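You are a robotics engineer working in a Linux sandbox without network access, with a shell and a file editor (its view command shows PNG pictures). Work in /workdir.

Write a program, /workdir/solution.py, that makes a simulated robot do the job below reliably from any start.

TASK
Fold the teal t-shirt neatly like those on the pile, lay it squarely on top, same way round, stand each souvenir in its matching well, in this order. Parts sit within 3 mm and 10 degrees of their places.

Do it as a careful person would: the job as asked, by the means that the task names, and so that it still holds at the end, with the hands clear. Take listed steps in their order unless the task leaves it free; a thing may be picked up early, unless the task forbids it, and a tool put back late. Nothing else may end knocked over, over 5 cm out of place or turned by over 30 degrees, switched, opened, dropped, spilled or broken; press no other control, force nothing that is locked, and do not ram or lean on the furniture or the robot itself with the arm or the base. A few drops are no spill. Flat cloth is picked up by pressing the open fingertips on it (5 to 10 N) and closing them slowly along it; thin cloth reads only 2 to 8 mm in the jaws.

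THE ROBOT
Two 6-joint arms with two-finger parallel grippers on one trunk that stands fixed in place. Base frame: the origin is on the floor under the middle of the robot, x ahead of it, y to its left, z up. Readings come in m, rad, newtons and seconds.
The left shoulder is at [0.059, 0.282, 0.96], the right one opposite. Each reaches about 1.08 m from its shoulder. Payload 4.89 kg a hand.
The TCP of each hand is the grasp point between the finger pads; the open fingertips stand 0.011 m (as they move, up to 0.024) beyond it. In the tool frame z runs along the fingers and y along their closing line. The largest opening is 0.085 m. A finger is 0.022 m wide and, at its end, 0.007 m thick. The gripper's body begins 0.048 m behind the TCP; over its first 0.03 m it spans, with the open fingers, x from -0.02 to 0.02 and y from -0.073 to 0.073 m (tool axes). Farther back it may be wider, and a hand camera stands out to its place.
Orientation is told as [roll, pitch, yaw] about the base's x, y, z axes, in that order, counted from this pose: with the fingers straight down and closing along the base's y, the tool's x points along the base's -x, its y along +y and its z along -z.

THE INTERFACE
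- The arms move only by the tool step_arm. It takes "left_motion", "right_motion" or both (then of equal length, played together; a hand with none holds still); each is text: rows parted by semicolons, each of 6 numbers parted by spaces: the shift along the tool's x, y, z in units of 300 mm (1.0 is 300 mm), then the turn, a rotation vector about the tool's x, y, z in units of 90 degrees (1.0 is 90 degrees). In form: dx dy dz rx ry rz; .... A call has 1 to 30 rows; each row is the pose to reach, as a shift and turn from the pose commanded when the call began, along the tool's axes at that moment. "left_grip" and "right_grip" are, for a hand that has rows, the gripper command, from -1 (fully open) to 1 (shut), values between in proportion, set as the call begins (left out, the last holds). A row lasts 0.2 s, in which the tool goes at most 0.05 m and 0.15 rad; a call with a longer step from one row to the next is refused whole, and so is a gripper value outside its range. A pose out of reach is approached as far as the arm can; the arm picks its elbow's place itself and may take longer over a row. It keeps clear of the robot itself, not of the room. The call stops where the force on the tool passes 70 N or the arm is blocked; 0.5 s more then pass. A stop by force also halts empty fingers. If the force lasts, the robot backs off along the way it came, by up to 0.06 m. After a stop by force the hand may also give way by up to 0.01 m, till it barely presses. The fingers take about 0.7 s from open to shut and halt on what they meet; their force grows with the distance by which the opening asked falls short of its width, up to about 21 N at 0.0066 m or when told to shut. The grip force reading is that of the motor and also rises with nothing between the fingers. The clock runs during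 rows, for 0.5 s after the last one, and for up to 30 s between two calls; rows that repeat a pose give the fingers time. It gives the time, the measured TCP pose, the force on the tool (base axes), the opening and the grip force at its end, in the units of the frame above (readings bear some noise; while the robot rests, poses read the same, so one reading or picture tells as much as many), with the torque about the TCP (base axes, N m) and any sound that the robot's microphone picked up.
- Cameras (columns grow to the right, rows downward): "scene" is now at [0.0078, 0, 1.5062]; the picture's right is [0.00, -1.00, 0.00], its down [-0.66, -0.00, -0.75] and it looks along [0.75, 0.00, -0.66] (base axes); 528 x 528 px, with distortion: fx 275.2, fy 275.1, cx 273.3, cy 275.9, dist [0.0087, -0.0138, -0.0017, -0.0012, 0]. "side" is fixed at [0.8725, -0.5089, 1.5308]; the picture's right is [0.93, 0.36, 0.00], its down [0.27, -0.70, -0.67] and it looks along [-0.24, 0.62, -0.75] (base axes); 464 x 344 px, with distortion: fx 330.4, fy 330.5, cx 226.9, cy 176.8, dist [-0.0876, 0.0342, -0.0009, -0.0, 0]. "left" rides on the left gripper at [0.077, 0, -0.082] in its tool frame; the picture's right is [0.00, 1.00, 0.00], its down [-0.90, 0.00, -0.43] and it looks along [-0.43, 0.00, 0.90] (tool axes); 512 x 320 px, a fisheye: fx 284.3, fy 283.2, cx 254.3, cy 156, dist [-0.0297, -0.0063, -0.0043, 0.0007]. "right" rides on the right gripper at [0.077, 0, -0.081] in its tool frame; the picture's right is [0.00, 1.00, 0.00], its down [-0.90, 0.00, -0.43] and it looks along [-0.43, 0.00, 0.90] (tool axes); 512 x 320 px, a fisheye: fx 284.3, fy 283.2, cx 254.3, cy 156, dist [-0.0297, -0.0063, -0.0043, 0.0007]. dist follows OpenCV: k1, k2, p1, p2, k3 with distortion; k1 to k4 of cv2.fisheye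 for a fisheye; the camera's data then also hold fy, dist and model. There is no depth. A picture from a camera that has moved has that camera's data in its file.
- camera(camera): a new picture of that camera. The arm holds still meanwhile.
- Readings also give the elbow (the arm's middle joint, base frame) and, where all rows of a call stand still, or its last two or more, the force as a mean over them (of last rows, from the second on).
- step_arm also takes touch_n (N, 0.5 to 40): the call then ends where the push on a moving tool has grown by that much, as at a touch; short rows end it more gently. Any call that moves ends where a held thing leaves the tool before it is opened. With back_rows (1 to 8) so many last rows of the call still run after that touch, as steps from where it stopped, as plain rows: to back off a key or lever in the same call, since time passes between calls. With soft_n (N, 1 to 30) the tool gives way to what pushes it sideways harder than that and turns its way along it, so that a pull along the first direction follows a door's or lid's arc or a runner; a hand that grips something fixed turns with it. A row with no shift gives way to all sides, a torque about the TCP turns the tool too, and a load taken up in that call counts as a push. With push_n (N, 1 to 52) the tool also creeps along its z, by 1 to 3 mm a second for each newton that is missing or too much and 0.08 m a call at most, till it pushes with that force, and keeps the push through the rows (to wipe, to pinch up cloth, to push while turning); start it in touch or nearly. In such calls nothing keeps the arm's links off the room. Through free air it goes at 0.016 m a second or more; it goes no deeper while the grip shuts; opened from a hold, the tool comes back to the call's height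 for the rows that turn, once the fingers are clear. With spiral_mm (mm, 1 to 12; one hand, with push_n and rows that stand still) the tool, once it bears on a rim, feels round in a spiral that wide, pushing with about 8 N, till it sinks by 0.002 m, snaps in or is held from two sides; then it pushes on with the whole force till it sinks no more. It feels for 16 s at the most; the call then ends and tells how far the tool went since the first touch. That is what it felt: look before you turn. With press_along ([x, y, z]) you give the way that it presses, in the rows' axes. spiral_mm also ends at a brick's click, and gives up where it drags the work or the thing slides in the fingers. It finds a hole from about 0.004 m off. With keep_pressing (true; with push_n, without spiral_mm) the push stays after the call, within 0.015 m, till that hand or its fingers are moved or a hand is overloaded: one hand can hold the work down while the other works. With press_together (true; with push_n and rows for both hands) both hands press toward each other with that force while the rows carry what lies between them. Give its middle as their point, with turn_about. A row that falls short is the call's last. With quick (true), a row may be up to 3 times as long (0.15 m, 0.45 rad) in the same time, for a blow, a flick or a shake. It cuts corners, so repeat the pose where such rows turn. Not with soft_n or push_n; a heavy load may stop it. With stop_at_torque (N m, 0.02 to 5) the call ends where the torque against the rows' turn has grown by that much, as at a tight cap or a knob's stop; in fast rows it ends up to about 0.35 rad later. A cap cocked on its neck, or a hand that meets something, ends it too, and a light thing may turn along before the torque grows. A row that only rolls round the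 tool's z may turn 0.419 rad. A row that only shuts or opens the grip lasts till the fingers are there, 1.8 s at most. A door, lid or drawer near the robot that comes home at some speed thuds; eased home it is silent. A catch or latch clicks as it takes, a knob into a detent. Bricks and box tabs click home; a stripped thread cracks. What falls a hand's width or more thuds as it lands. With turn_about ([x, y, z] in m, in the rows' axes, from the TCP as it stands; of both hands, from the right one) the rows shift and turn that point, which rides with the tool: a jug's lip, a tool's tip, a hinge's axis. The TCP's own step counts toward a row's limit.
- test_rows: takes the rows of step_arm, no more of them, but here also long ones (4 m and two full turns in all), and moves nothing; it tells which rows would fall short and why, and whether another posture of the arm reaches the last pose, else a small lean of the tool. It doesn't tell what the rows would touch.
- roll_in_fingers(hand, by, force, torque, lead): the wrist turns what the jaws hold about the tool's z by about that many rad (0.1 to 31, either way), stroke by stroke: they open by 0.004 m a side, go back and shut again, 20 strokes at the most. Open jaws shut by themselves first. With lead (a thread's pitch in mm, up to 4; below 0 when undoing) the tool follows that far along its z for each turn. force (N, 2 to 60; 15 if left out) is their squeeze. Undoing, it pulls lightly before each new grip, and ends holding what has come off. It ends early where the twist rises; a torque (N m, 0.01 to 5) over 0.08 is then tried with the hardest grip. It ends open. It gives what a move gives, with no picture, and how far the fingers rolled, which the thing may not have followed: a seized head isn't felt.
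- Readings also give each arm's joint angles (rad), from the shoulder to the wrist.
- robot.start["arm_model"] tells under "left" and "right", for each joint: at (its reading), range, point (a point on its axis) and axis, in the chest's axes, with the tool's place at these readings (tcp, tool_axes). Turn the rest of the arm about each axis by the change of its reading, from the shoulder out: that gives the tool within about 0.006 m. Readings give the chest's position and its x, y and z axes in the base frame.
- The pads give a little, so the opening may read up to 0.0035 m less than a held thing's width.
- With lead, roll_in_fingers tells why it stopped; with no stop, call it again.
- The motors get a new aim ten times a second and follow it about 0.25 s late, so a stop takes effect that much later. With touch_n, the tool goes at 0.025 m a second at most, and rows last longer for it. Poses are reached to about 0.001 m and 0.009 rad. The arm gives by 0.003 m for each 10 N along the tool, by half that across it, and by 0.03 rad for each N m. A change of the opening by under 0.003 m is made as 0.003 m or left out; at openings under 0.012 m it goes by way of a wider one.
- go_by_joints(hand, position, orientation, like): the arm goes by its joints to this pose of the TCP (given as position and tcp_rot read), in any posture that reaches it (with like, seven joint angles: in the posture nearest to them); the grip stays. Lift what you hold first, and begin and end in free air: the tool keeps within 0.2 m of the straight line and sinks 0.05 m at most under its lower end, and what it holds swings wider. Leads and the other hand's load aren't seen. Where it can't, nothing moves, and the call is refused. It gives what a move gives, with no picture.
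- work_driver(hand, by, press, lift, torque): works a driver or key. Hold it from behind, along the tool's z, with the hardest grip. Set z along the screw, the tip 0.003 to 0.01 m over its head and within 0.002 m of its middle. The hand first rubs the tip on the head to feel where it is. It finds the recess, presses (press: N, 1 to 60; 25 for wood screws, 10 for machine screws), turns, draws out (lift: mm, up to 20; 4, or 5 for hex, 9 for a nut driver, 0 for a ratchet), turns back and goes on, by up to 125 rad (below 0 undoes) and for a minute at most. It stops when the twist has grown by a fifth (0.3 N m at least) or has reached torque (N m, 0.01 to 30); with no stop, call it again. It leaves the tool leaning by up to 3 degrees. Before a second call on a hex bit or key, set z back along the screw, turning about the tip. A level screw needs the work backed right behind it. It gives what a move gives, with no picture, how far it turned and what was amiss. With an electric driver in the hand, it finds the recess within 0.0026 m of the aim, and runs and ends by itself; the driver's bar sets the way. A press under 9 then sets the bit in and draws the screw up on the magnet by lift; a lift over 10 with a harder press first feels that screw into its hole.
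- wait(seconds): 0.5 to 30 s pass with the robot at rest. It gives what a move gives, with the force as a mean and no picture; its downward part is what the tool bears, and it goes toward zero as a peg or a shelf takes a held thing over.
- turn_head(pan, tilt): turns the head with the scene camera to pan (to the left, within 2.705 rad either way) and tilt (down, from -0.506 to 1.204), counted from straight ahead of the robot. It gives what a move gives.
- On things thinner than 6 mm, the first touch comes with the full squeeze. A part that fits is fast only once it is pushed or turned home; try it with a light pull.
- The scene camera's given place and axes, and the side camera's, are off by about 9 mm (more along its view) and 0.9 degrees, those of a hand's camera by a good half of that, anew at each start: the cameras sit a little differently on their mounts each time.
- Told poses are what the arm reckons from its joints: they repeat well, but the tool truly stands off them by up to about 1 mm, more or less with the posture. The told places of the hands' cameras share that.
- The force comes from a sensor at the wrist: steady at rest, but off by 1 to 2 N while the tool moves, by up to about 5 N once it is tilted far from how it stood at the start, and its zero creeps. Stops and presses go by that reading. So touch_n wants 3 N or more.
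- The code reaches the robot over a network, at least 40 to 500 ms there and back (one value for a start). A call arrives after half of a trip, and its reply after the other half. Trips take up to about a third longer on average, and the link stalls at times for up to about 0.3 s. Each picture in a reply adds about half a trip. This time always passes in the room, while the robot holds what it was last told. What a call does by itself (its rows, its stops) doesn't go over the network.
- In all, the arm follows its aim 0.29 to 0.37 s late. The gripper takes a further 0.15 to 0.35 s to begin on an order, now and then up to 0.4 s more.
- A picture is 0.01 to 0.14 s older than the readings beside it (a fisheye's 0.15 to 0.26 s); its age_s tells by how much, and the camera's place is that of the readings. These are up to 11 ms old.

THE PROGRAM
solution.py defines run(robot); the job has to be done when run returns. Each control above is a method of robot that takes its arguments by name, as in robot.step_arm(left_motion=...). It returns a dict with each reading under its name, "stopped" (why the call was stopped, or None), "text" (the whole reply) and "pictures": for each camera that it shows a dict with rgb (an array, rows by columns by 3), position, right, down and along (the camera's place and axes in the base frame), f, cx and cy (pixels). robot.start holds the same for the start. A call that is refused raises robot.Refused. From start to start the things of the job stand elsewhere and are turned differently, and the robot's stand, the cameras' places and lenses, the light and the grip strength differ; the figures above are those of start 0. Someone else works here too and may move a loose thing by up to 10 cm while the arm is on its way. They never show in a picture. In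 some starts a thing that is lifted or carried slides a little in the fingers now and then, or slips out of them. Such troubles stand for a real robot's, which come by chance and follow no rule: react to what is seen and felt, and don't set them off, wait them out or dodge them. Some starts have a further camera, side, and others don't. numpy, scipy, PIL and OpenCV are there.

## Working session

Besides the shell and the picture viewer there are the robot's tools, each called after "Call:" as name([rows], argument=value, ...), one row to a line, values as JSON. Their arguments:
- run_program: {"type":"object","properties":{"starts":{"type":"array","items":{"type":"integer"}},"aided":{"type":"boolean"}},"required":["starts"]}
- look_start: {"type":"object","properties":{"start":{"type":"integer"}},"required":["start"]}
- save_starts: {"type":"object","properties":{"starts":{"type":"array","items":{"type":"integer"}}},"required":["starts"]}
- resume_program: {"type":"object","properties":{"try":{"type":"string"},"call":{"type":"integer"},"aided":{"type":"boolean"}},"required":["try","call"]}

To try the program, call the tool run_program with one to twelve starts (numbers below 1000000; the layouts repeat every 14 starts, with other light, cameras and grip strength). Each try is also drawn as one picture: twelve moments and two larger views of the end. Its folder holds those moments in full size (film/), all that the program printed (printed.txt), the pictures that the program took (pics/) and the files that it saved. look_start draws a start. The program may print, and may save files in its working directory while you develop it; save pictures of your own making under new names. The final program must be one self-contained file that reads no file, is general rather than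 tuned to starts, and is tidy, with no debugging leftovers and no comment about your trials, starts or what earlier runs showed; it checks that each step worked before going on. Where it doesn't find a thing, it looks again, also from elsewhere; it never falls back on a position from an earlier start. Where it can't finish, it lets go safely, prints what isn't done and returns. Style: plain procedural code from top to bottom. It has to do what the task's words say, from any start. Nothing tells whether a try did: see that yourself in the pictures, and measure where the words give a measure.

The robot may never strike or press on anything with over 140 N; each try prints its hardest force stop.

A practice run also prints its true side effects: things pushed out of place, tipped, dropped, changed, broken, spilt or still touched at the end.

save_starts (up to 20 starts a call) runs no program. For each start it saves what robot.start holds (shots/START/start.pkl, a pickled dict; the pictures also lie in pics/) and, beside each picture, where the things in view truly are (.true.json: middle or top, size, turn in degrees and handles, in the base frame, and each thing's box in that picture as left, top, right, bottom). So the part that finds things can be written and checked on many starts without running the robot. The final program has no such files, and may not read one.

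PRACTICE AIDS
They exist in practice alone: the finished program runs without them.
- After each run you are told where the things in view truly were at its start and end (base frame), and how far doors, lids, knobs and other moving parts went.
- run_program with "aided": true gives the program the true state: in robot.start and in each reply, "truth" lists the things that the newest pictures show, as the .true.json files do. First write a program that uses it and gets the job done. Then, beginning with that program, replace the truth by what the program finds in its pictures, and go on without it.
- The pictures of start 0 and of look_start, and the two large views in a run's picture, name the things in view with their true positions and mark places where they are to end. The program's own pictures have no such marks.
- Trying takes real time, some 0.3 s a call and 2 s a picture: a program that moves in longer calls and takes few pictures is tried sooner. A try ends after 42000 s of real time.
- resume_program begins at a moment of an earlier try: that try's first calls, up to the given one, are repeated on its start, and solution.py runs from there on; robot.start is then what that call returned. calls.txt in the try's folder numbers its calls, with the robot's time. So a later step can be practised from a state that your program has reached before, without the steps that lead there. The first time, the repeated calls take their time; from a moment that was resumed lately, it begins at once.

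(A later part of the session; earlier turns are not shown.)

View /workdir/v/a.png

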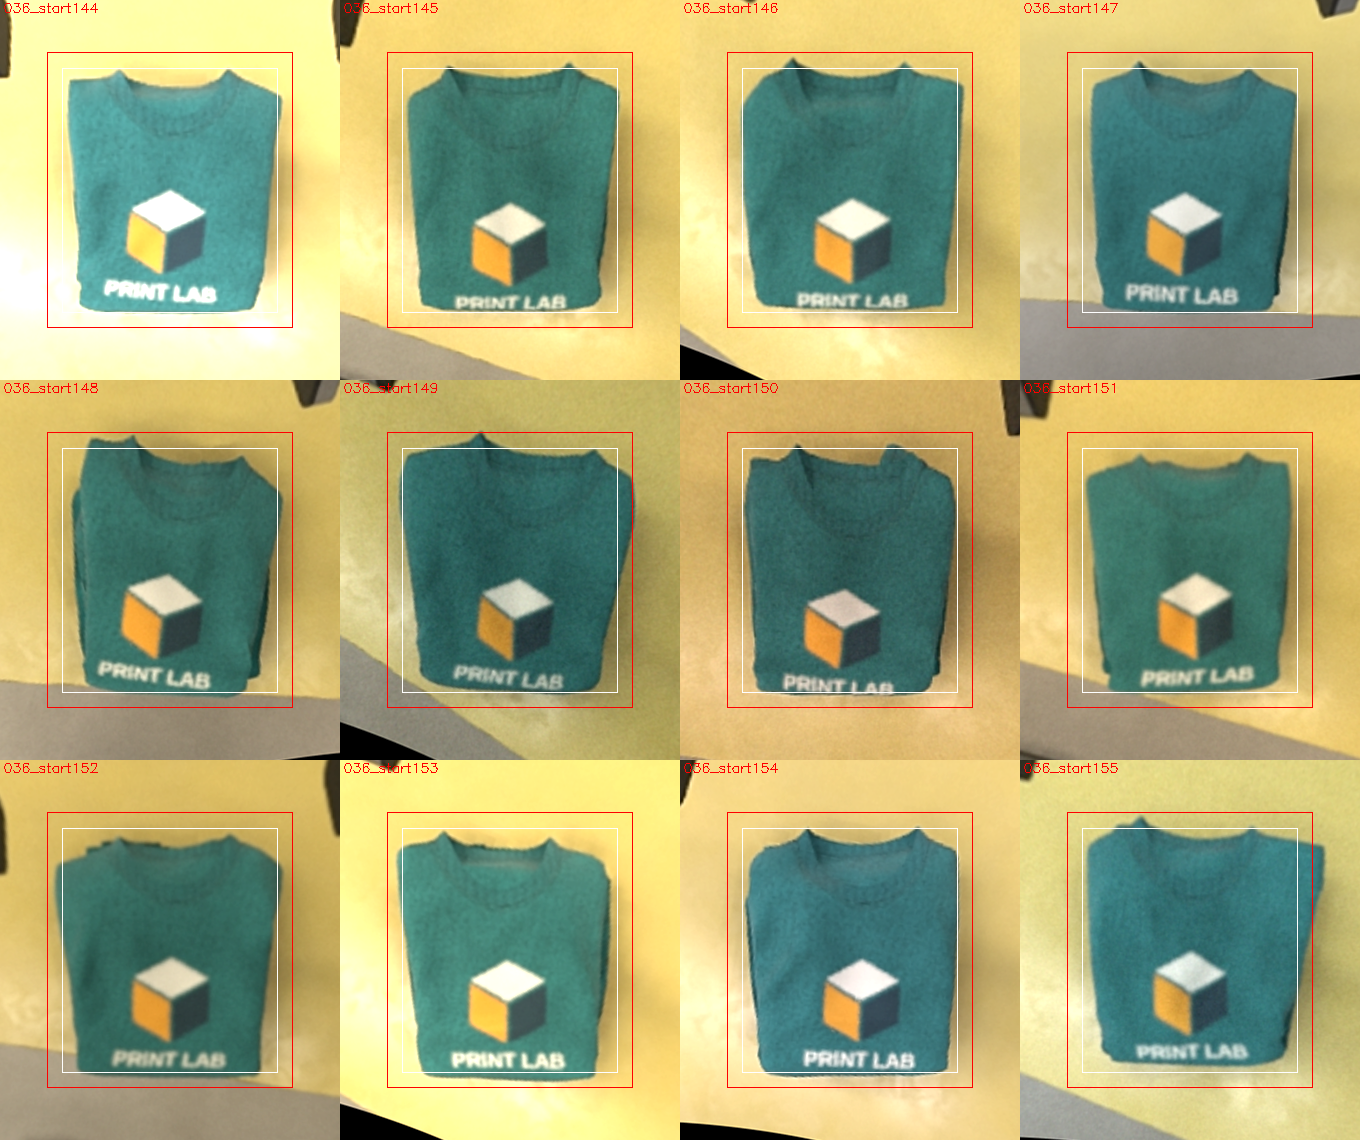

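```bash
cd /workdir && ls -ld --time-style=full-iso runs/036_* runs/035_* | awk '{print $6,$7,$9}'; ls -l --time-style=full-iso runs/036_start155 runs/036_start155/film | head -40; ls -l --time-style=full-iso runs/036_*/printed.txt runs/036_*/film.png | awk '{print $6,$7,$9}'; ls -l --time-style=full-iso runs/036_start155/pics | head -5;  ls -l --time-style=full-iso runs/036_start155/pics | tail -3
```

```text
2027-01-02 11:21:21.489504161 runs/035_start142
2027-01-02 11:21:21.917622397 runs/035_start143
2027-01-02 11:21:22.365289338 runs/035_start90
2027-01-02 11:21:22.810606506 runs/035_start91
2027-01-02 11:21:23.207802260 runs/035_start92
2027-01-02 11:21:23.668472000 runs/035_start93
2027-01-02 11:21:24.141005518 runs/035_start94
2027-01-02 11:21:24.583776774 runs/035_start95
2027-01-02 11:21:25.167477162 runs/035_start96
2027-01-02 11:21:25.611931730 runs/035_start97
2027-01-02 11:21:26.023409044 runs/035_start98
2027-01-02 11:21:26.497098383 runs/035_start99
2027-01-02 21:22:17.270687227 runs/036_start144
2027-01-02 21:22:18.161043024 runs/036_start145
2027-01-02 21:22:18.959274865 runs/036_start146
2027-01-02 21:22:19.664371629 runs/036_start147
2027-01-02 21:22:20.335841549 runs/036_start148
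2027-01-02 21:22:21.103668319 runs/036_start149
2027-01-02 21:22:21.821956272 runs/036_start150
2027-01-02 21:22:22.383286344 runs/036_start151
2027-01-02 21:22:23.268084277 runs/036_start152
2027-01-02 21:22:24.275823568 runs/036_start153
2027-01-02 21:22:25.111000398 runs/036_start154
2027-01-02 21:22:25.877503563 runs/036_start155
runs/036_start155:
total 33060
-rw-r--r-- 1 agent agent    6344 1970-01-01 00:00:00.000000000 +0000 calls.txt
drwxr-xr-x 2 agent agent    4096 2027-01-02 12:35:03.085665790 +0000 film
-rw-r--r-- 1 agent agent 1030504 1970-01-01 00:00:00.000000000 +0000 film.png
drwxr-xr-x 2 agent agent    4096 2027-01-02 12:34:27.866471420 +0000 pics
-rw-r--r-- 1 agent agent      65 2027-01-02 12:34:29.617664379 +0000 printed.txt
-rw-r--r-- 1 agent agent  492364 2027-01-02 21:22:25.866830465 +0000 s001_ready_left.pkl
-rw-r--r-- 1 agent agent  492367 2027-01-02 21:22:25.867125996 +0000 s002_ready_right.pkl
-rw-r--r-- 1 agent agent  492537 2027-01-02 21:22:25.867330806 +0000 s003_ready_left.pkl
-rw-r--r-- 1 agent agent  492540 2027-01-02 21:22:25.867504446 +0000 s004_ready_right.pkl
-rw-r--r-- 1 agent agent  492537 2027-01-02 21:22:25.867672096 +0000 s005_ready_left.pkl
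-rw-r--r-- 1 agent agent  492540 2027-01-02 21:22:25.867838266 +0000 s006_clear_right.pkl
-rw-r--r-- 1 agent agent  492540 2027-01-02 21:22:25.867991836 +0000 s007_clear_right.pkl
-rw-r--r-- 1 agent agent  492537 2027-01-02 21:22:25.868151706 +0000 s008_clear_left.pkl
-rw-r--r-- 1 agent agent  492537 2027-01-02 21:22:25.868314037 +0000 s009_clear_left.pkl
-rw-r--r-- 1 agent agent  492537 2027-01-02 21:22:25.868460877 +0000 s010_clear_left.pkl
-rw-r--r-- 1 agent agent  492537 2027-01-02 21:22:25.868623647 +0000 s011_clear_left.pkl
-rw-r--r-- 1 agent agent  492537 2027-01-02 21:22:25.868779747 +0000 s012_clear_left.pkl
-rw-r--r-- 1 agent agent  492537 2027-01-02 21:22:25.868925447 +0000 s013_clear_left.pkl
-rw-r--r-- 1 agent agent  492537 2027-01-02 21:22:25.869071137 +0000 s014_clear_left.pkl
-rw-r--r-- 1 agent agent  492537 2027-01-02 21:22:25.869218687 +0000 s015_clear_left.pkl
-rw-r--r-- 1 agent agent  492537 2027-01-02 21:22:25.869376097 +0000 s016_clear_left.pkl
-rw-r--r-- 1 agent agent  492537 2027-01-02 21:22:25.869693578 +0000 s017_clear_left.pkl
-rw-r--r-- 1 agent agent  492537 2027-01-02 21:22:25.869874358 +0000 s018_clear_left.pkl
-rw-r--r-- 1 agent agent  492537 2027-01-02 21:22:25.870033618 +0000 s019_clear_left.pkl
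-rw-r--r-- 1 agent agent  492537 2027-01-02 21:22:25.870209168 +0000 s020_clear_left.pkl
-rw-r--r-- 1 agent agent  492537 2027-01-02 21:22:25.870382348 +0000 s021_clear_left.pkl
-rw-r--r-- 1 agent agent  492537 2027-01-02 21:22:25.870533058 +0000 s022_clear_left.pkl
-rw-r--r-- 1 agent agent  492537 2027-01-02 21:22:25.870682958 +0000 s023_clear_left.pkl
-rw-r--r-- 1 agent agent  492537 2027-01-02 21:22:25.870827488 +0000 s024_clear_left.pkl
-rw-r--r-- 1 agent agent  492537 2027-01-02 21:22:25.870995208 +0000 s025_rope_left.pkl
-rw-r--r-- 1 agent agent  492540 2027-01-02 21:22:25.871154579 +0000 s026_rope_right.pkl
-rw-r--r-- 1 agent agent  492540 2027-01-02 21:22:25.871313259 +0000 s027_rope_right.pkl
-rw-r--r-- 1 agent agent  492537 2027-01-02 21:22:25.871466859 +0000 s028_rope_left.pkl
-rw-r--r-- 1 agent agent  492540 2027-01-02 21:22:25.871617559 +0000 s029_rope_right.pkl
-rw-r--r-- 1 agent agent  492537 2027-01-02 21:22:25.871769719 +0000 s030_rope_left.pkl
-rw-r--r-- 1 agent agent  492540 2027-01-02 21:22:25.871915199 +0000 s031_rope_right.pkl
-rw-r--r-- 1 agent agent  492540 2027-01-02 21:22:25.872061169 +0000 s032_rope_right.pkl
-rw-r--r-- 1 agent agent  492537 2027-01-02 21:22:25.872225419 +0000 s033_spread_left.pkl
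1970-01-01 00:00:00.000000000 runs/036_start144/film.png
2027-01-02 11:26:56.918978689 runs/036_start144/printed.txt
1970-01-01 00:00:00.000000000 runs/036_start145/film.png
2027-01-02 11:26:59.509493552 runs/036_start145/printed.txt
1970-01-01 00:00:00.000000000 runs/036_start146/film.png
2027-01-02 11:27:23.394986396 runs/036_start146/printed.txt
1970-01-01 00:00:00.000000000 runs/036_start147/film.png
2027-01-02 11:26:59.021004742 runs/036_start147/printed.txt
1970-01-01 00:00:00.000000000 runs/036_start148/film.png
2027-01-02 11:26:59.416939935 runs/036_start148/printed.txt
1970-01-01 00:00:00.000000000 runs/036_start149/film.png
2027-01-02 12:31:37.965930368 runs/036_start149/printed.txt
1970-01-01 00:00:00.000000000 runs/036_start150/film.png
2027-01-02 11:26:58.887643967 runs/036_start150/printed.txt
1970-01-01 00:00:00.000000000 runs/036_start151/film.png
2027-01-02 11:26:59.351277989 runs/036_start151/printed.txt
1970-01-01 00:00:00.000000000 runs/036_start152/film.png
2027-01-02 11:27:20.214263231 runs/036_start152/printed.txt
1970-01-01 00:00:00.000000000 runs/036_start153/film.png
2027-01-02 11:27:27.347702353 runs/036_start153/printed.txt
1970-01-01 00:00:00.000000000 runs/036_start154/film.png
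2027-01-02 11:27:27.175120940 runs/036_start154/printed.txt
1970-01-01 00:00:00.000000000 runs/036_start155/film.png
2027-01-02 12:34:29.617664379 runs/036_start155/printed.txt
total 16732
-rw-r--r-- 1 agent agent    273 1970-01-01 00:00:00.000000000 +0000 000_left.json
-rw-r--r-- 1 agent agent 244517 1970-01-01 00:00:00.000000000 +0000 000_left.png
-rw-r--r-- 1 agent agent    275 1970-01-01 00:00:00.000000000 +0000 000_right.json
-rw-r--r-- 1 agent agent 231927 1970-01-01 00:00:00.000000000 +0000 000_right.png
-rw-r--r-- 1 agent agent 238969 1970-01-01 00:00:00.000000000 +0000 353_left.png
-rw-r--r-- 1 agent agent    278 1970-01-01 00:00:00.000000000 +0000 361_left.json
-rw-r--r-- 1 agent agent 239624 1970-01-01 00:00:00.000000000 +0000 361_left.png
```

```bash
cd /workdir; ls -ld --time-style=full-iso runs/036_*/film runs/036_*/pics | awk '{print $6,$7,$9}'; sed -n 1,40p dev/t62.py; python3 dev/t62.py 036_start149,036_start155,036_start148,036_start146 2>&1 | tail
```

```text
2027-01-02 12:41:29.165682074 runs/036_start144/film
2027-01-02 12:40:56.643324665 runs/036_start144/pics
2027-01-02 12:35:02.365665760 runs/036_start145/film
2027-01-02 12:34:26.883996307 runs/036_start145/pics
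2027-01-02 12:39:47.109677770 runs/036_start146/film
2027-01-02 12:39:16.055210669 runs/036_start146/pics
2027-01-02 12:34:24.201664150 runs/036_start147/film
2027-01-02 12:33:56.365608939 runs/036_start147/pics
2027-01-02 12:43:38.313687522 runs/036_start148/film
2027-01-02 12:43:03.238085452 runs/036_start148/pics
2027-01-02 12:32:09.541658470 runs/036_start149/film
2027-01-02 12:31:35.721622883 runs/036_start149/pics
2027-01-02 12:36:55.433670529 runs/036_start150/film
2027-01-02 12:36:20.294413245 runs/036_start150/pics
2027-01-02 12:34:06.109663387 runs/036_start151/film
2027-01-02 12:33:30.912410773 runs/036_start151/pics
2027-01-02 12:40:08.789678684 runs/036_start152/film
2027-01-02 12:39:35.330037815 runs/036_start152/pics
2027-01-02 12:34:59.837665653 runs/036_start153/film
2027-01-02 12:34:24.860743500 runs/036_start153/pics
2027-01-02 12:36:25.885669282 runs/036_start154/film
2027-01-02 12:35:51.916720758 runs/036_start154/pics
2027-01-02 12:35:03.085665790 runs/036_start155/film
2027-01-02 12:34:27.866471420 runs/036_start155/pics
"""t62.py RUNS: the folding stages side by side"""
exec(open('/workdir/dev/load.py').read())
ims=[]; box=(0.52,1.12,-0.32,0.28)
for run in sys.argv[1].split(','):
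    ls=looks(run,'sides')[-3:]+looks(run,'half')[-1:]
    for pair in ls: ims.append(drawn(load_look(pair),box,0.0016))
save(ims,4)
```

```bash
cd /workdir && cat src/h_job.py
```

```text
# ---------------------------------------------------------------- the job

def get_ready():
    """Measure the hand cameras, the table and all that is on it."""
    move({hand: (vec(0.66, 0.3 * SIDE[hand], 1.08), down(0, 0.5)) for hand in HANDS}, 0.35, 1.3,
         {hand: WIDE for hand in HANDS}, settle=2)
    first = {hand: photo(hand) for hand in HANDS}
    state['mount'] = {hand: mount_error(first[hand], opening(hand))[0] for hand in HANDS}
    state['left'] = table_reach(remounted(first['left'], state['mount']['left']), (0.8, 1.0, 0.1, 0.85), LEFT)
    points, pictures = find_shirt(y=-0.1)
    state['near'] = -table_reach(pictures[0], (0.45, 0.8, -0.2, 0.2), -AHEAD)
    state['heap'] = np.unique(np.round(points[:, :2] / 0.016), axis=0) * 0.016
    log('table', state['near'], state['left'])  #D
    survey([*SOUVENIRS, 'stand'])
    state['stand_home'] = state['stand']


def clear_table():
    """Make room for the shirt: the souvenirs and the stand go to the left."""
    goal = vec(0.93, max(0.355, state['stand'][1]), state['stand'][2])
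    clear_lane(goal, 0.29)
    slide_stand(goal, 0.02)
    state['heap'] = []


def fold_and_pile(last_try):
    """Open the shirt out, fold it and lay it on the pile. On the last try it goes there even if it is not neat."""
    tag('rope')  #D
    strip = fold_sides(lay_flat())
    tag('half')  #D
    fold_half(*strip)
    points, _ = find_shirt(x=0.72, z=TABLE + 0.012)
    neat = is_neat(points)
    if neat or last_try:
        state['border'] = points[:, 1].min() - 0.01
        tag('fetch')  #D
        fetch_pile()
        tag('lay')  #D
        lay_on_pile(points)
        tag('result')  #D
        views('result')  #D
        if not lies_squarely(view_of_pile(state['pile']), state['pile']):
            raise Setback('the shirt does not lie squarely on the pile')
    if not neat:
        raise Setback('the shirt is not folded neatly')


def trouble_with(step, *arguments):
    """Do a step. Returns why it failed, or None."""
    try:
        step(*arguments)
    except (Setback, state['robot'].Refused) as trouble:
        log('TROUBLE', traceback.format_exc()); print(DEV['tag'], trouble); views('trouble')  #D
        return str(trouble)
    except (ValueError, IndexError):
        log('TROUBLE', traceback.format_exc()); print(DEV['tag'], 'value error'); views('trouble')  #D
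        return 'what the cameras show cannot be measured'
    return None


def do_shirt():
    """Fold the shirt onto the pile, starting over after a setback as long as it is not on the pile."""
    clear_table()
    for last_try in (False, False, False, True):
        trouble = trouble_with(fold_and_pile, last_try)
        if not trouble:
            return
        if last_try or 'home' in state:
            put_down()
        if state['top'] > PILE_TOP:
            break
        if 'home' in state:
            return_pile()
    raise Setback(trouble)


def run(robot):
    """Do the job, and print what could not be done."""
    state.update(robot=robot, reading=robot.start, mount={}, table_colour={}, seated=[], hemmed_in=set(), heap=[],
                 top=PILE_TOP, loose_end='right')
    state['aim'] = {hand: measured(hand) for hand in HANDS}
    tag('ready')  #D
    trouble = trouble_with(get_ready)
    if trouble:
        print('Not done: the shirt and the souvenirs;', trouble)
        return
    tag('clear')  #D
    troubles = {'the shirt': trouble_with(do_shirt)}
    if 'home' in state:
        tag('return')  #D
        troubles['the pile'] = trouble_with(return_pile)
    tag('stand')  #D
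    troubles['the stand'] = trouble_with(slide_stand, state['stand_home'], 0.006)
    for name in 2 * list(SOUVENIRS):
        if name not in state['seated']:
            tag('seat-' + name)  #D
            troubles['the ' + name] = trouble_with(seat, name)
    travel({hand: rest_pose(hand) for hand in HANDS}, 0.9, {hand: WIDE for hand in HANDS})
    for what, trouble in troubles.items():
        if trouble:
            print('Not done:', what + ';', trouble)
```

View /workdir/v/a.png

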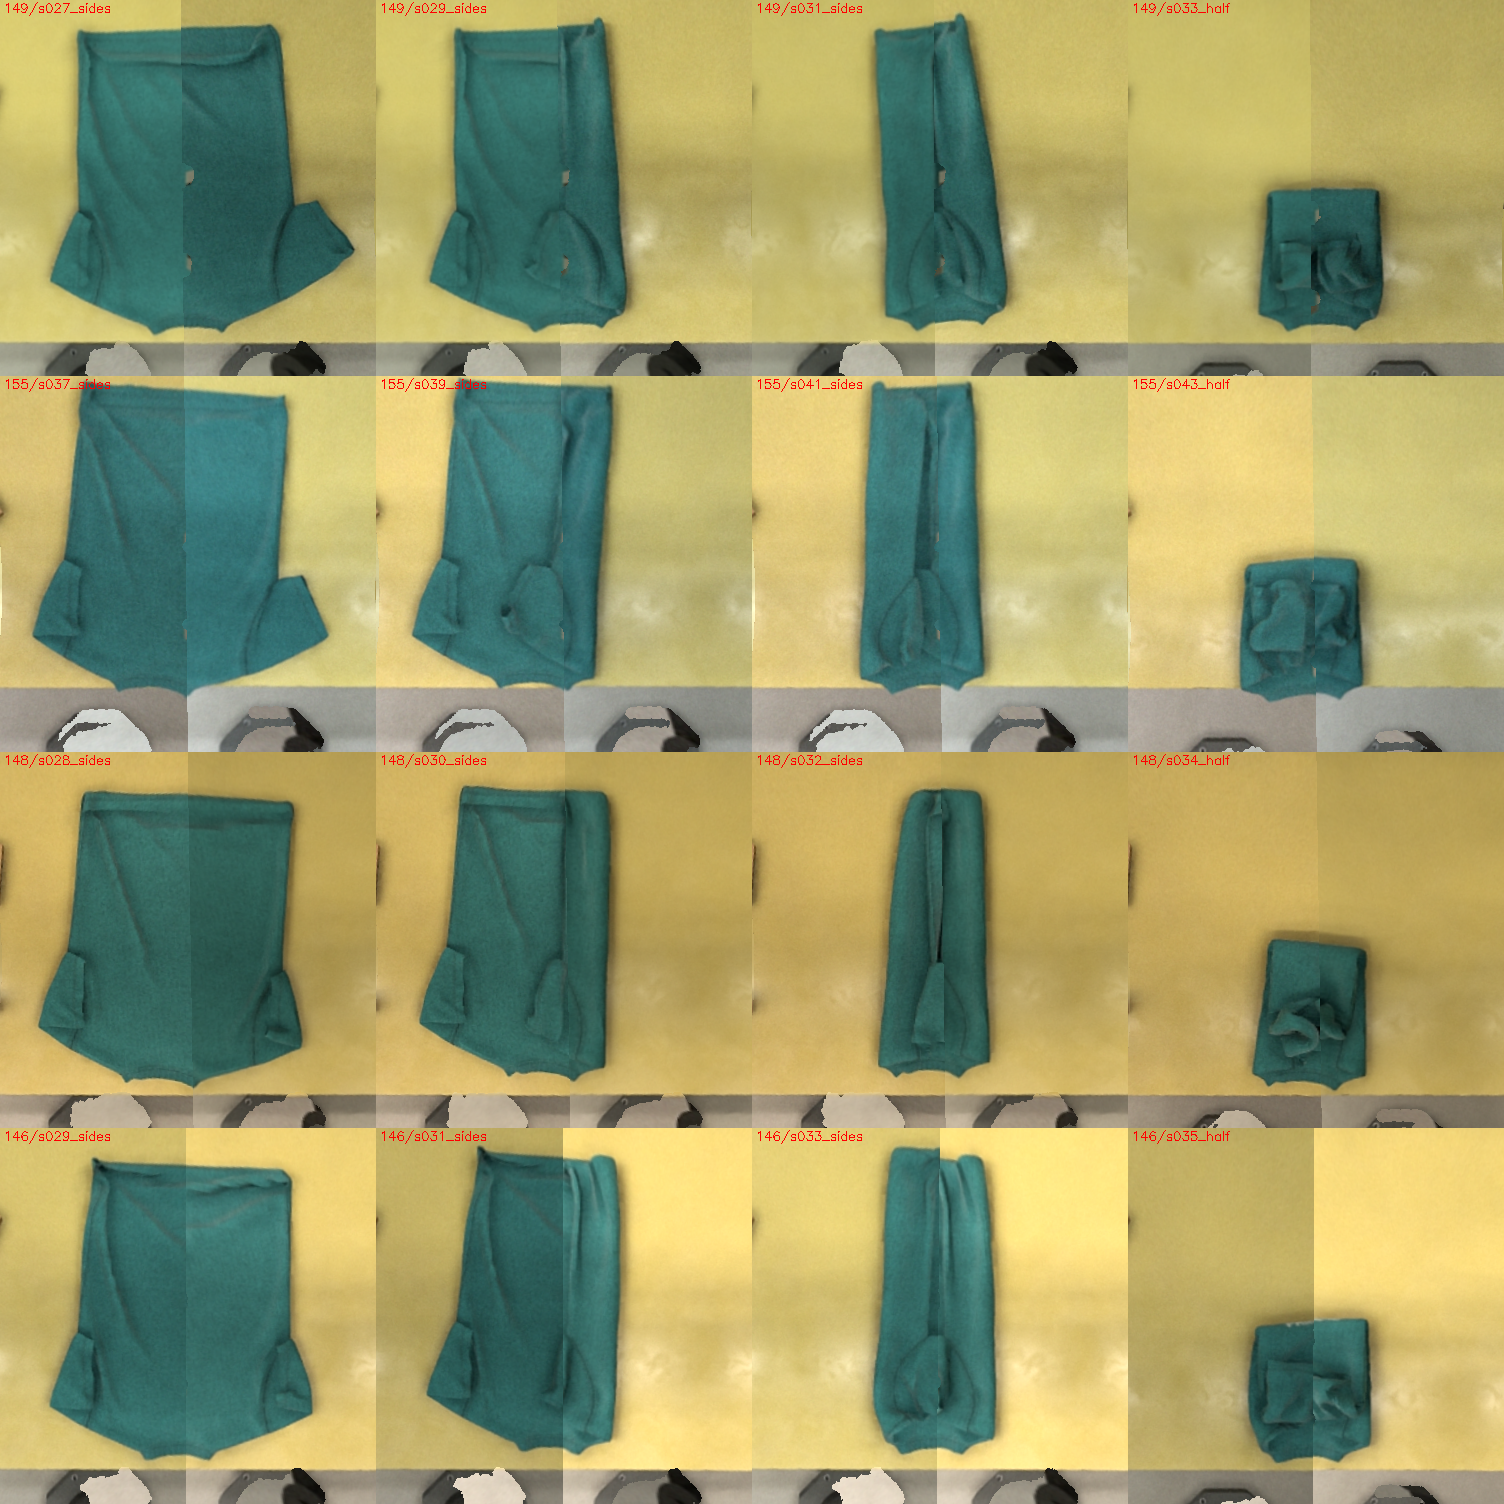

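View /workdir/runs/036_start155/film.png

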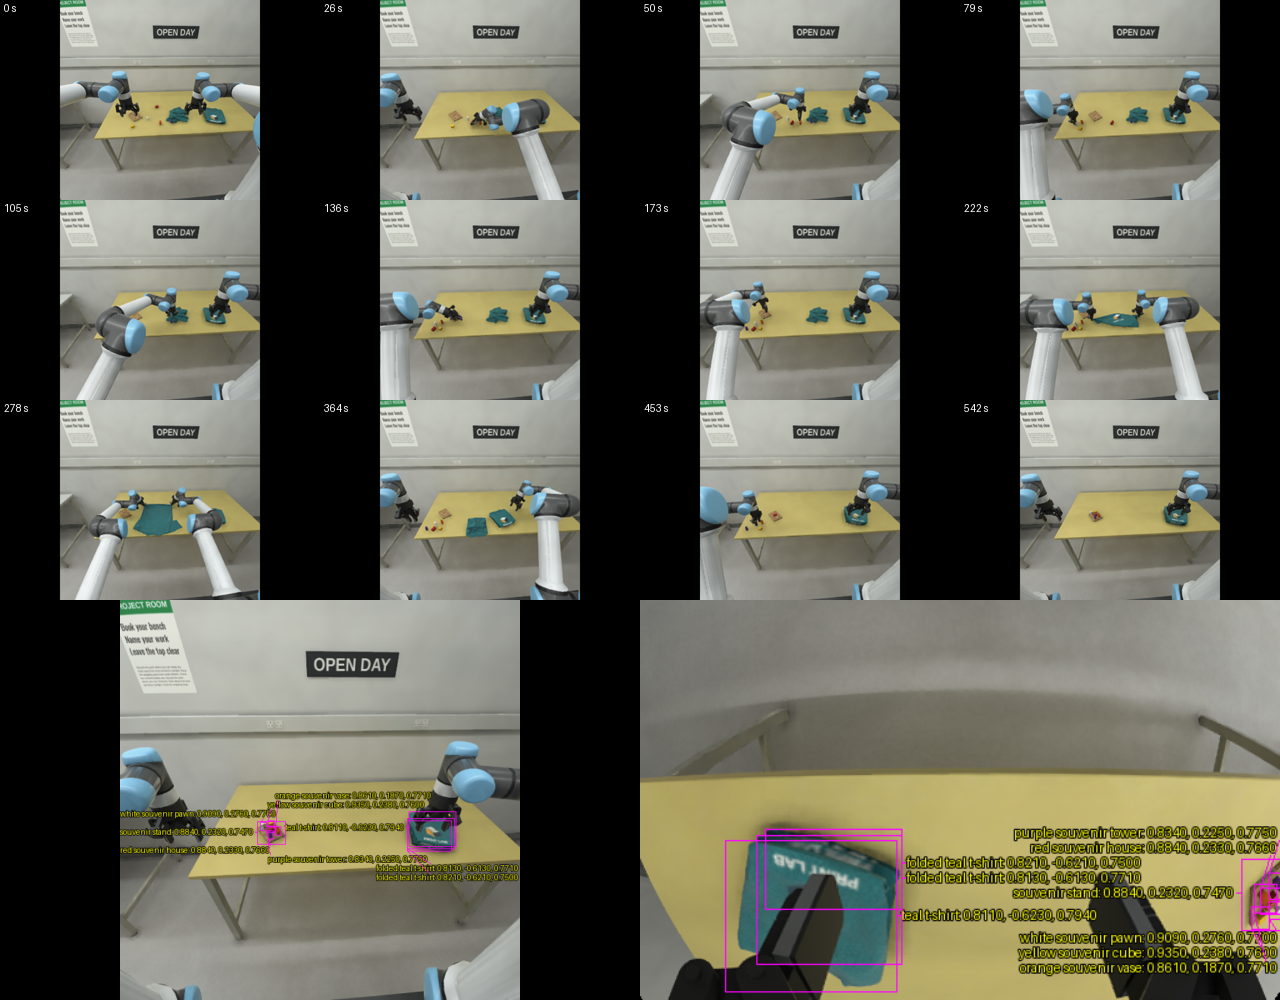

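Call:
save_starts(starts=[155])

```text
shots/155: start.pkl, pics/000_scene.true.json, pics/000_right.true.json, pics/000_left.true.json, pics/000_side.true.json
```

```bash
cd /workdir; cat dev/t68.py; cat dev/t74.py; cat dev/judge.py; sed -n 1,200p src/e_pile.py
```

```text
"""t68.py RUNS: the packet's shoulders on the table and on the pile"""
exec(open('/workdir/dev/load.py').read())
rows=[]
for r in sys.argv[1].split(','):
  for d in sorted(glob.glob('/workdir/runs/'+r),key=lambda d:(d.split('_start')[0],int(d.split('start')[-1]))):
    run=os.path.basename(d); fs=files(run,'[0-9]_result_right')
    if not fs: continue
    pts=cloth_points(load_look(looks(run,'half')[-1]),z=TABLE+0.012); fold,yaw,wd=packet_fold(pts)
    t=(pts-fold)@spin(UP*yaw); sh=t[t[:,0]<-0.12]; nk=(find_neck(pts,heading(yaw))-fold)@spin(UP*yaw)
    state.update(top=PILE_TOP,border=pts[:,1].min()-0.01); state.pop('home',None)
    w,_=find_pile(load_look(files(run,'fetch_right')[-1:])[0])
    p=load_look([fs[0]])[0]
    q=(cloth_points([p],square_round(w,0.22),PILE_TOP+0.015)-level(w,0))@spin(UP*w[2]); s=q[q[:,0]>0.0]; f=q[q[:,0]<-0.07]
    n2=find_neck(q,-AHEAD)
    row=[yaw,wd,-t[:,0].min(),sh[:,1].min(),sh[:,1].max(),nk[1],s[:,1].min(),s[:,1].max(),n2[1],f[:,1].min(),f[:,1].max(),q[:,0].min(),q[:,0].max(),w[2]]
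    rows.append(row); print(run,'yaw %5.2f fold %.3f len %.3f | table %.3f %.3f neck %6.3f | pile %.3f %.3f neck %6.3f | fold end %.3f %.3f | x %.3f %.3f pileyaw %.2f'%tuple(row))
np.save('/tmp/rows.npy',rows)
R=np.array(rows); a=(R[:,3]+R[:,4])/2; b=(R[:,6]+R[:,7])/2
print('mid',np.polyfit(a,b,1),np.corrcoef(a,b)[0,1],a.std(),b.std(),b.mean(),(b-np.polyval(np.polyfit(a,b,1),a)).std())
print('neck',np.polyfit(R[:,5],R[:,8],1),np.corrcoef(R[:,5],R[:,8])[0,1])
wa,wb=R[:,4]-R[:,3],R[:,7]-R[:,6]; print('width',wa.mean(),wa.std(),wb.mean(),wb.std(),np.corrcoef(wa,wb)[0,1])
"""t74.py RUNS: lay-down measures against the result on the pile"""
exec(open('/workdir/dev/load.py').read())
rows=[]; names=[]
for r in sys.argv[1].split(','):
  for d in sorted(glob.glob('/workdir/runs/'+r),key=lambda d:(d.split('_start')[0],int(d.split('start')[-1]))):
    run=os.path.basename(d); fs=files(run,'[0-9]_result_right'); ls=looks(run,'sides')
    if not fs or not ls: continue
    ps=load_look(ls[0]); pts=cloth_points(ps); along=shirt_axis(pts); neck=find_neck(pts,along); left=np.cross(UP,along)
    up,aside=(pts-neck)@along,(pts-neck)@left; L=np.percentile(up,99.5)
    wid=[np.ptp(aside[np.abs(up-u)<0.005]) for u in (L-0.03,L-0.08,L-0.14,L-0.2)]
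    st=cloth_points(load_look(ls[-1]),z=TABLE+0.008); n2=find_neck(st,along,neck); u2,a2=(st-n2)@along,(st-n2)@left
    sw=[(a2[np.abs(u2-u)<0.02].min(),a2[np.abs(u2-u)<0.02].max()) for u in (0.06,0.14,0.24,0.33,0.42)]
    pk=cloth_points(load_look(looks(run,'half')[-1]),z=TABLE+0.012)
    state.update(top=PILE_TOP,border=pk[:,1].min()-0.01); state.pop('home',None)
    w,_=find_pile(load_look(files(run,'fetch_right')[-1:])[0])
    p=load_look([fs[0]])[0]
    q=(cloth_points([p],square_round(w,0.22),PILE_TOP+0.015)-level(w,0))@spin(UP*w[2]); s=q[q[:,0]>0.0]
    row=[L,*wid,len(ls),*np.ravel(sw),s[:,1].min(),s[:,1].max(),q[:,0].min(),q[:,0].max()]
    rows.append(row); names.append(run)
    print(run[:3],run.split('start')[1],'L %3d w %3d %3d %3d %3d n%d | strip'%(*[1000*x for x in row[:5]],len(ls)),' '.join('%4d'%(1000*x) for x in np.ravel(sw)),'| pile %4d %4d x %4d %4d'%tuple(1000*x for x in row[-4:]))
pickle.dump((names,np.array(rows)),open('/tmp/rows74.pkl','wb'))
"""judge.py RUNS: top views on the pile (pile's frame from the last picture before the lay) and extents"""
exec(open('/workdir/dev/load.py').read())
ims=[]
def log(*a):
    if a[0] in('square?','neat?'): print('  ',*[np.round(x,3) if not isinstance(x,str) else x for x in a],end='')
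for r in sys.argv[1].split(','):
  for d in sorted(glob.glob('/workdir/runs/'+r),key=lambda d:(d.split('_start')[0],int(d.split('start')[-1]))):
    run=os.path.basename(d); fs=files(run,'[0-9]_result_right'); print(run,end=' ')
    if not fs: print('no result'); continue
    pts=cloth_points(load_look(looks(run,'half')[-1]),z=TABLE+0.012); is_neat(pts)
    state.update(top=PILE_TOP,border=pts[:,1].min()-0.01); state.pop('home',None)
    w,_=find_pile(load_look(files(run,'fetch_right')[-1:])[0])
    p=load_look([fs[0]])[0]; step=0.001
    q=(cloth_points([p],square_round(w,0.22),PILE_TOP+0.015)-level(w,0))@spin(UP*w[2])
    print('  x %.3f %.3f y %.3f %.3f'%(q[:,0].min(),q[:,0].max(),q[:,1].min(),q[:,1].max()),end=''); print('',lies_squarely(p,w),w.round(2))
    a,b=np.mgrid[0.19:-0.19:-step,0.17:-0.17:-step]
    uv=project(p,placed(np.stack([a,b,0*a],-1),w,0.794)).astype(np.float32)
    im=np.clip(cv2.remap(p['rgb'],uv[...,0],uv[...,1],cv2.INTER_CUBIC)*1.25,0,255).astype(np.uint8)
    P=lambda x,y:(int((0.17-y)/step),int((0.19-x)/step))
    cv2.rectangle(im,P(0.122,0.1075),P(-0.122,-0.1075),(255,255,255),1); cv2.rectangle(im,P(0.137,0.1225),P(-0.137,-0.1225),(255,0,0),1)
    cv2.putText(im,run,(3,12),0,0.45,(255,0,0),1); ims.append(im)
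save(ims,4)


# ---------------------------------------------------------------- the pile

# A folded shirt from its fold to its collar and across. The pile's yaw is the way that the collars point.
FOLDED, PILE_TOP = (0.244, 0.215), TABLE + 0.041
FOLDED_OUTLINE = ((0.108, 0), (0.108, 0.087), (0.083, 0.102), (0, 0.103), (-0.102, 0.092), (-0.112, 0))


def find_pile(picture):
    """The pile's (x, y, yaw) or None, and whether all of it is in view. The print shows on top, toward the fold."""
    cloth, top = teal(picture), state['top']
    if top == PILE_TOP:
        cloth[cloth] = on_level(picture, pixels_of(cloth), TABLE + 0.015)[:, 1] < state['border']
    shape = [(x, side * y, z) for x, y in FOLDED_OUTLINE for side in (-1, 1) for z in (0.02, top - TABLE - 0.01)]
    along, across = np.mgrid[-0.08:0.08:0.003, -0.07:0.07:0.003]
    face = np.stack([along, across, 0 * along], -1)
    for patch in blobs(morph(cloth, cv2.MORPH_OPEN, 5), 2500)[:3]:
        misfit, where = fit_silhouette(picture, patch, shape, TABLE, np.arange(8) * np.pi / 4)
        printed = 1 - sample(cloth, project(picture, placed(face, where, top - 0.01)))
        log('pile fit', misfit, vec(*where), printed.mean(), at_border(patch))  #D
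        if 'home' in state and misfit < (0.0055 if top == PILE_TOP else 0.02):
            yaw = state['pile'][2] + wrap(where[2] - state['pile'][2], np.pi / 2)
        elif misfit < 0.0055 and printed.mean() > 0.05:
            quarters = np.round(bearing([(printed * along).sum(), (printed * across).sum()]) / (np.pi / 2))
            yaw = wrap(where[2] + (quarters + 2) * np.pi / 2)
        else:
            continue
        return vec(*fit_silhouette(picture, patch, shape, TABLE, [yaw])[1]), not at_border(patch)
    return None, False


def view_of_pile(place):
    """A picture from the right hand, high above a place."""
    view = looking_at('right', level(place, state['top']), 0.4, aside=0.38)
    travel({'left': rest_pose('left'), 'right': view}, 0.95, {'right': WIDE}, settle=2)
    return photo('right')


def look_at_pile():
    """Measure the pile from above its last known place, or else look for it along the table."""
    for place in (state.get('pile', (0.82, -0.6)), (0.75, -0.7), (0.8, -0.35), (0.9, -0.6)):
        for _ in range(3):
            where, whole = find_pile(view_of_pile(place))
            if where is None:
                break
            state['pile'] = where
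            compare('pile')  #D
            if whole and dist(where, place) < 0.07:
                return where
            place = where
    raise Setback('cannot find the pile')


def plan_shove(goal, face):
    """A push on one side of the pile along an arc toward the goal: the pile's way, the tool's and the opening; or None.

    Two fingertips bear on the lowest shirt, off the middle by as much as the arc's slant and turn ask for.
    For more reach they come closer together and the tool leans over sideways.
    """
    here, half = state['pile'], FOLDED[face % 2] / 2 - 0.011
    turn, facing = wrap(goal[2] - here[2]), here[2] + face * np.pi / 2
    off = wrap(bearing(goal - here) - facing - turn / 2)
    slant = np.clip(off, -0.45, 0.45)
    length = max(dist(here, goal) * np.cos(off - slant) / np.sinc(turn / 2 / np.pi), 0.2 * abs(turn), 0.005)
    aside = -half * np.tan(slant) - 0.0077 * turn / length
    legs = [(heading(facing + slant + turn * (k + 0.5) / 6) * length + UP * turn) / 6 for k in range(6)]
    way = np.cumsum([here] + legs, axis=0)
    stances = (WIDE, 0), (0.06, 0.07), (0.04, 0.13), (0.025, 0.22), (0.014, 0.35)
    for (gap, roll), side, lean, flip in product(stances, (1, -1), (0.35, 0.25, 0.15), (0, np.pi)):
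        poses, offset = [], np.clip(aside, gap / 2 - 0.098, 0.098 - gap / 2)
        for k, back in [(0, 0.03)] + [(k, 0) for k in range(7)]:
            ahead = heading(facing + turn * k / 6)
            tip = (level(way[k], TABLE + 0.0025 + 0.011 * np.sin(lean) + roll * (gap / 2 + 0.007))
                   - ahead * (half + back + 0.011) + np.cross(UP, ahead) * offset)
            axes = spin(ahead * roll * side) @ down(bearing(ahead) + flip, lean * np.cos(flip))
            poses.append(tips_at(tip, axes, gap))
        if (all(reachable('right', *pose, 0.808) for pose in poses)
                and np.ptp([posture('right', *pose)[3] for pose in poses]) < 3):
            return way, poses, gap
    return None


def shove_pile(goals):
    """Push the pile toward the easiest of these (x, y, yaw) and measure it again."""
    here, plans = state['pile'], []
    for (rank, goal), face in product(enumerate(goals), range(4)):
        plan = plan_shove(goal, face) if (goal - here) @ heading(goal[2] + face * np.pi / 2) > -0.01 else None
        if plan and dist(plan[0][-1], goal) < 0.75 * dist(here, goal) + 0.2 * abs(wrap(goal[2] - here[2])):
            plans.append((dist(plan[0][-1], goal) - 0.2 * plan[2] + 0.0005 * rank, len(plans), plan))
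    if not plans:
        raise Setback('cannot reach the pile')
    make_way('right')
    way, poses, gap = min(plans)[2]
    steps = 6 if gap > 0.05 else sum(dist(here, place) < 0.09 for place in way[:-1])
    log('shove', here, 'end', way[-1], 'gap', gap, 'steps', steps)  #D
    p, axes = poses[0]
    travel({'right': tipped('right', p + axes[:, 2] * tip_depth(0) + UP * 0.09, axes)}, 0.87, {'right': gap})
    if move({'right': poses[0]}, 0.05, touch_n=10) and move({'right': poses[1:steps + 2]}, 0.1, 0.4):
        state['pile'] = way[steps]
    log('shoved', force('right'))  #D
    move({'right': (aim('right')[0] + unit(poses[steps][0] - poses[steps + 1][0]) * 0.02, aim('right')[1])})
    move({'right': tipped('right', tips('right') + UP * 0.09, aim('right')[1])})
    look_at_pile()
    log('shove error', state['pile'] - way[steps], [(t['centre'], t['yaw']) for t in DEV['last'] if 'folded' in t['name']])  #D


def return_pile():
    """Push the pile back to where it was."""
    look_at_pile()
    for _ in range(7):
        if dist(state['pile'], state['home']) < 0.02 and abs(wrap(state['pile'][2] - state['home'][2])) < 0.17:
            return
        shove_pile([state['home']])
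    raise Setback('the pile is not back in its place')
```

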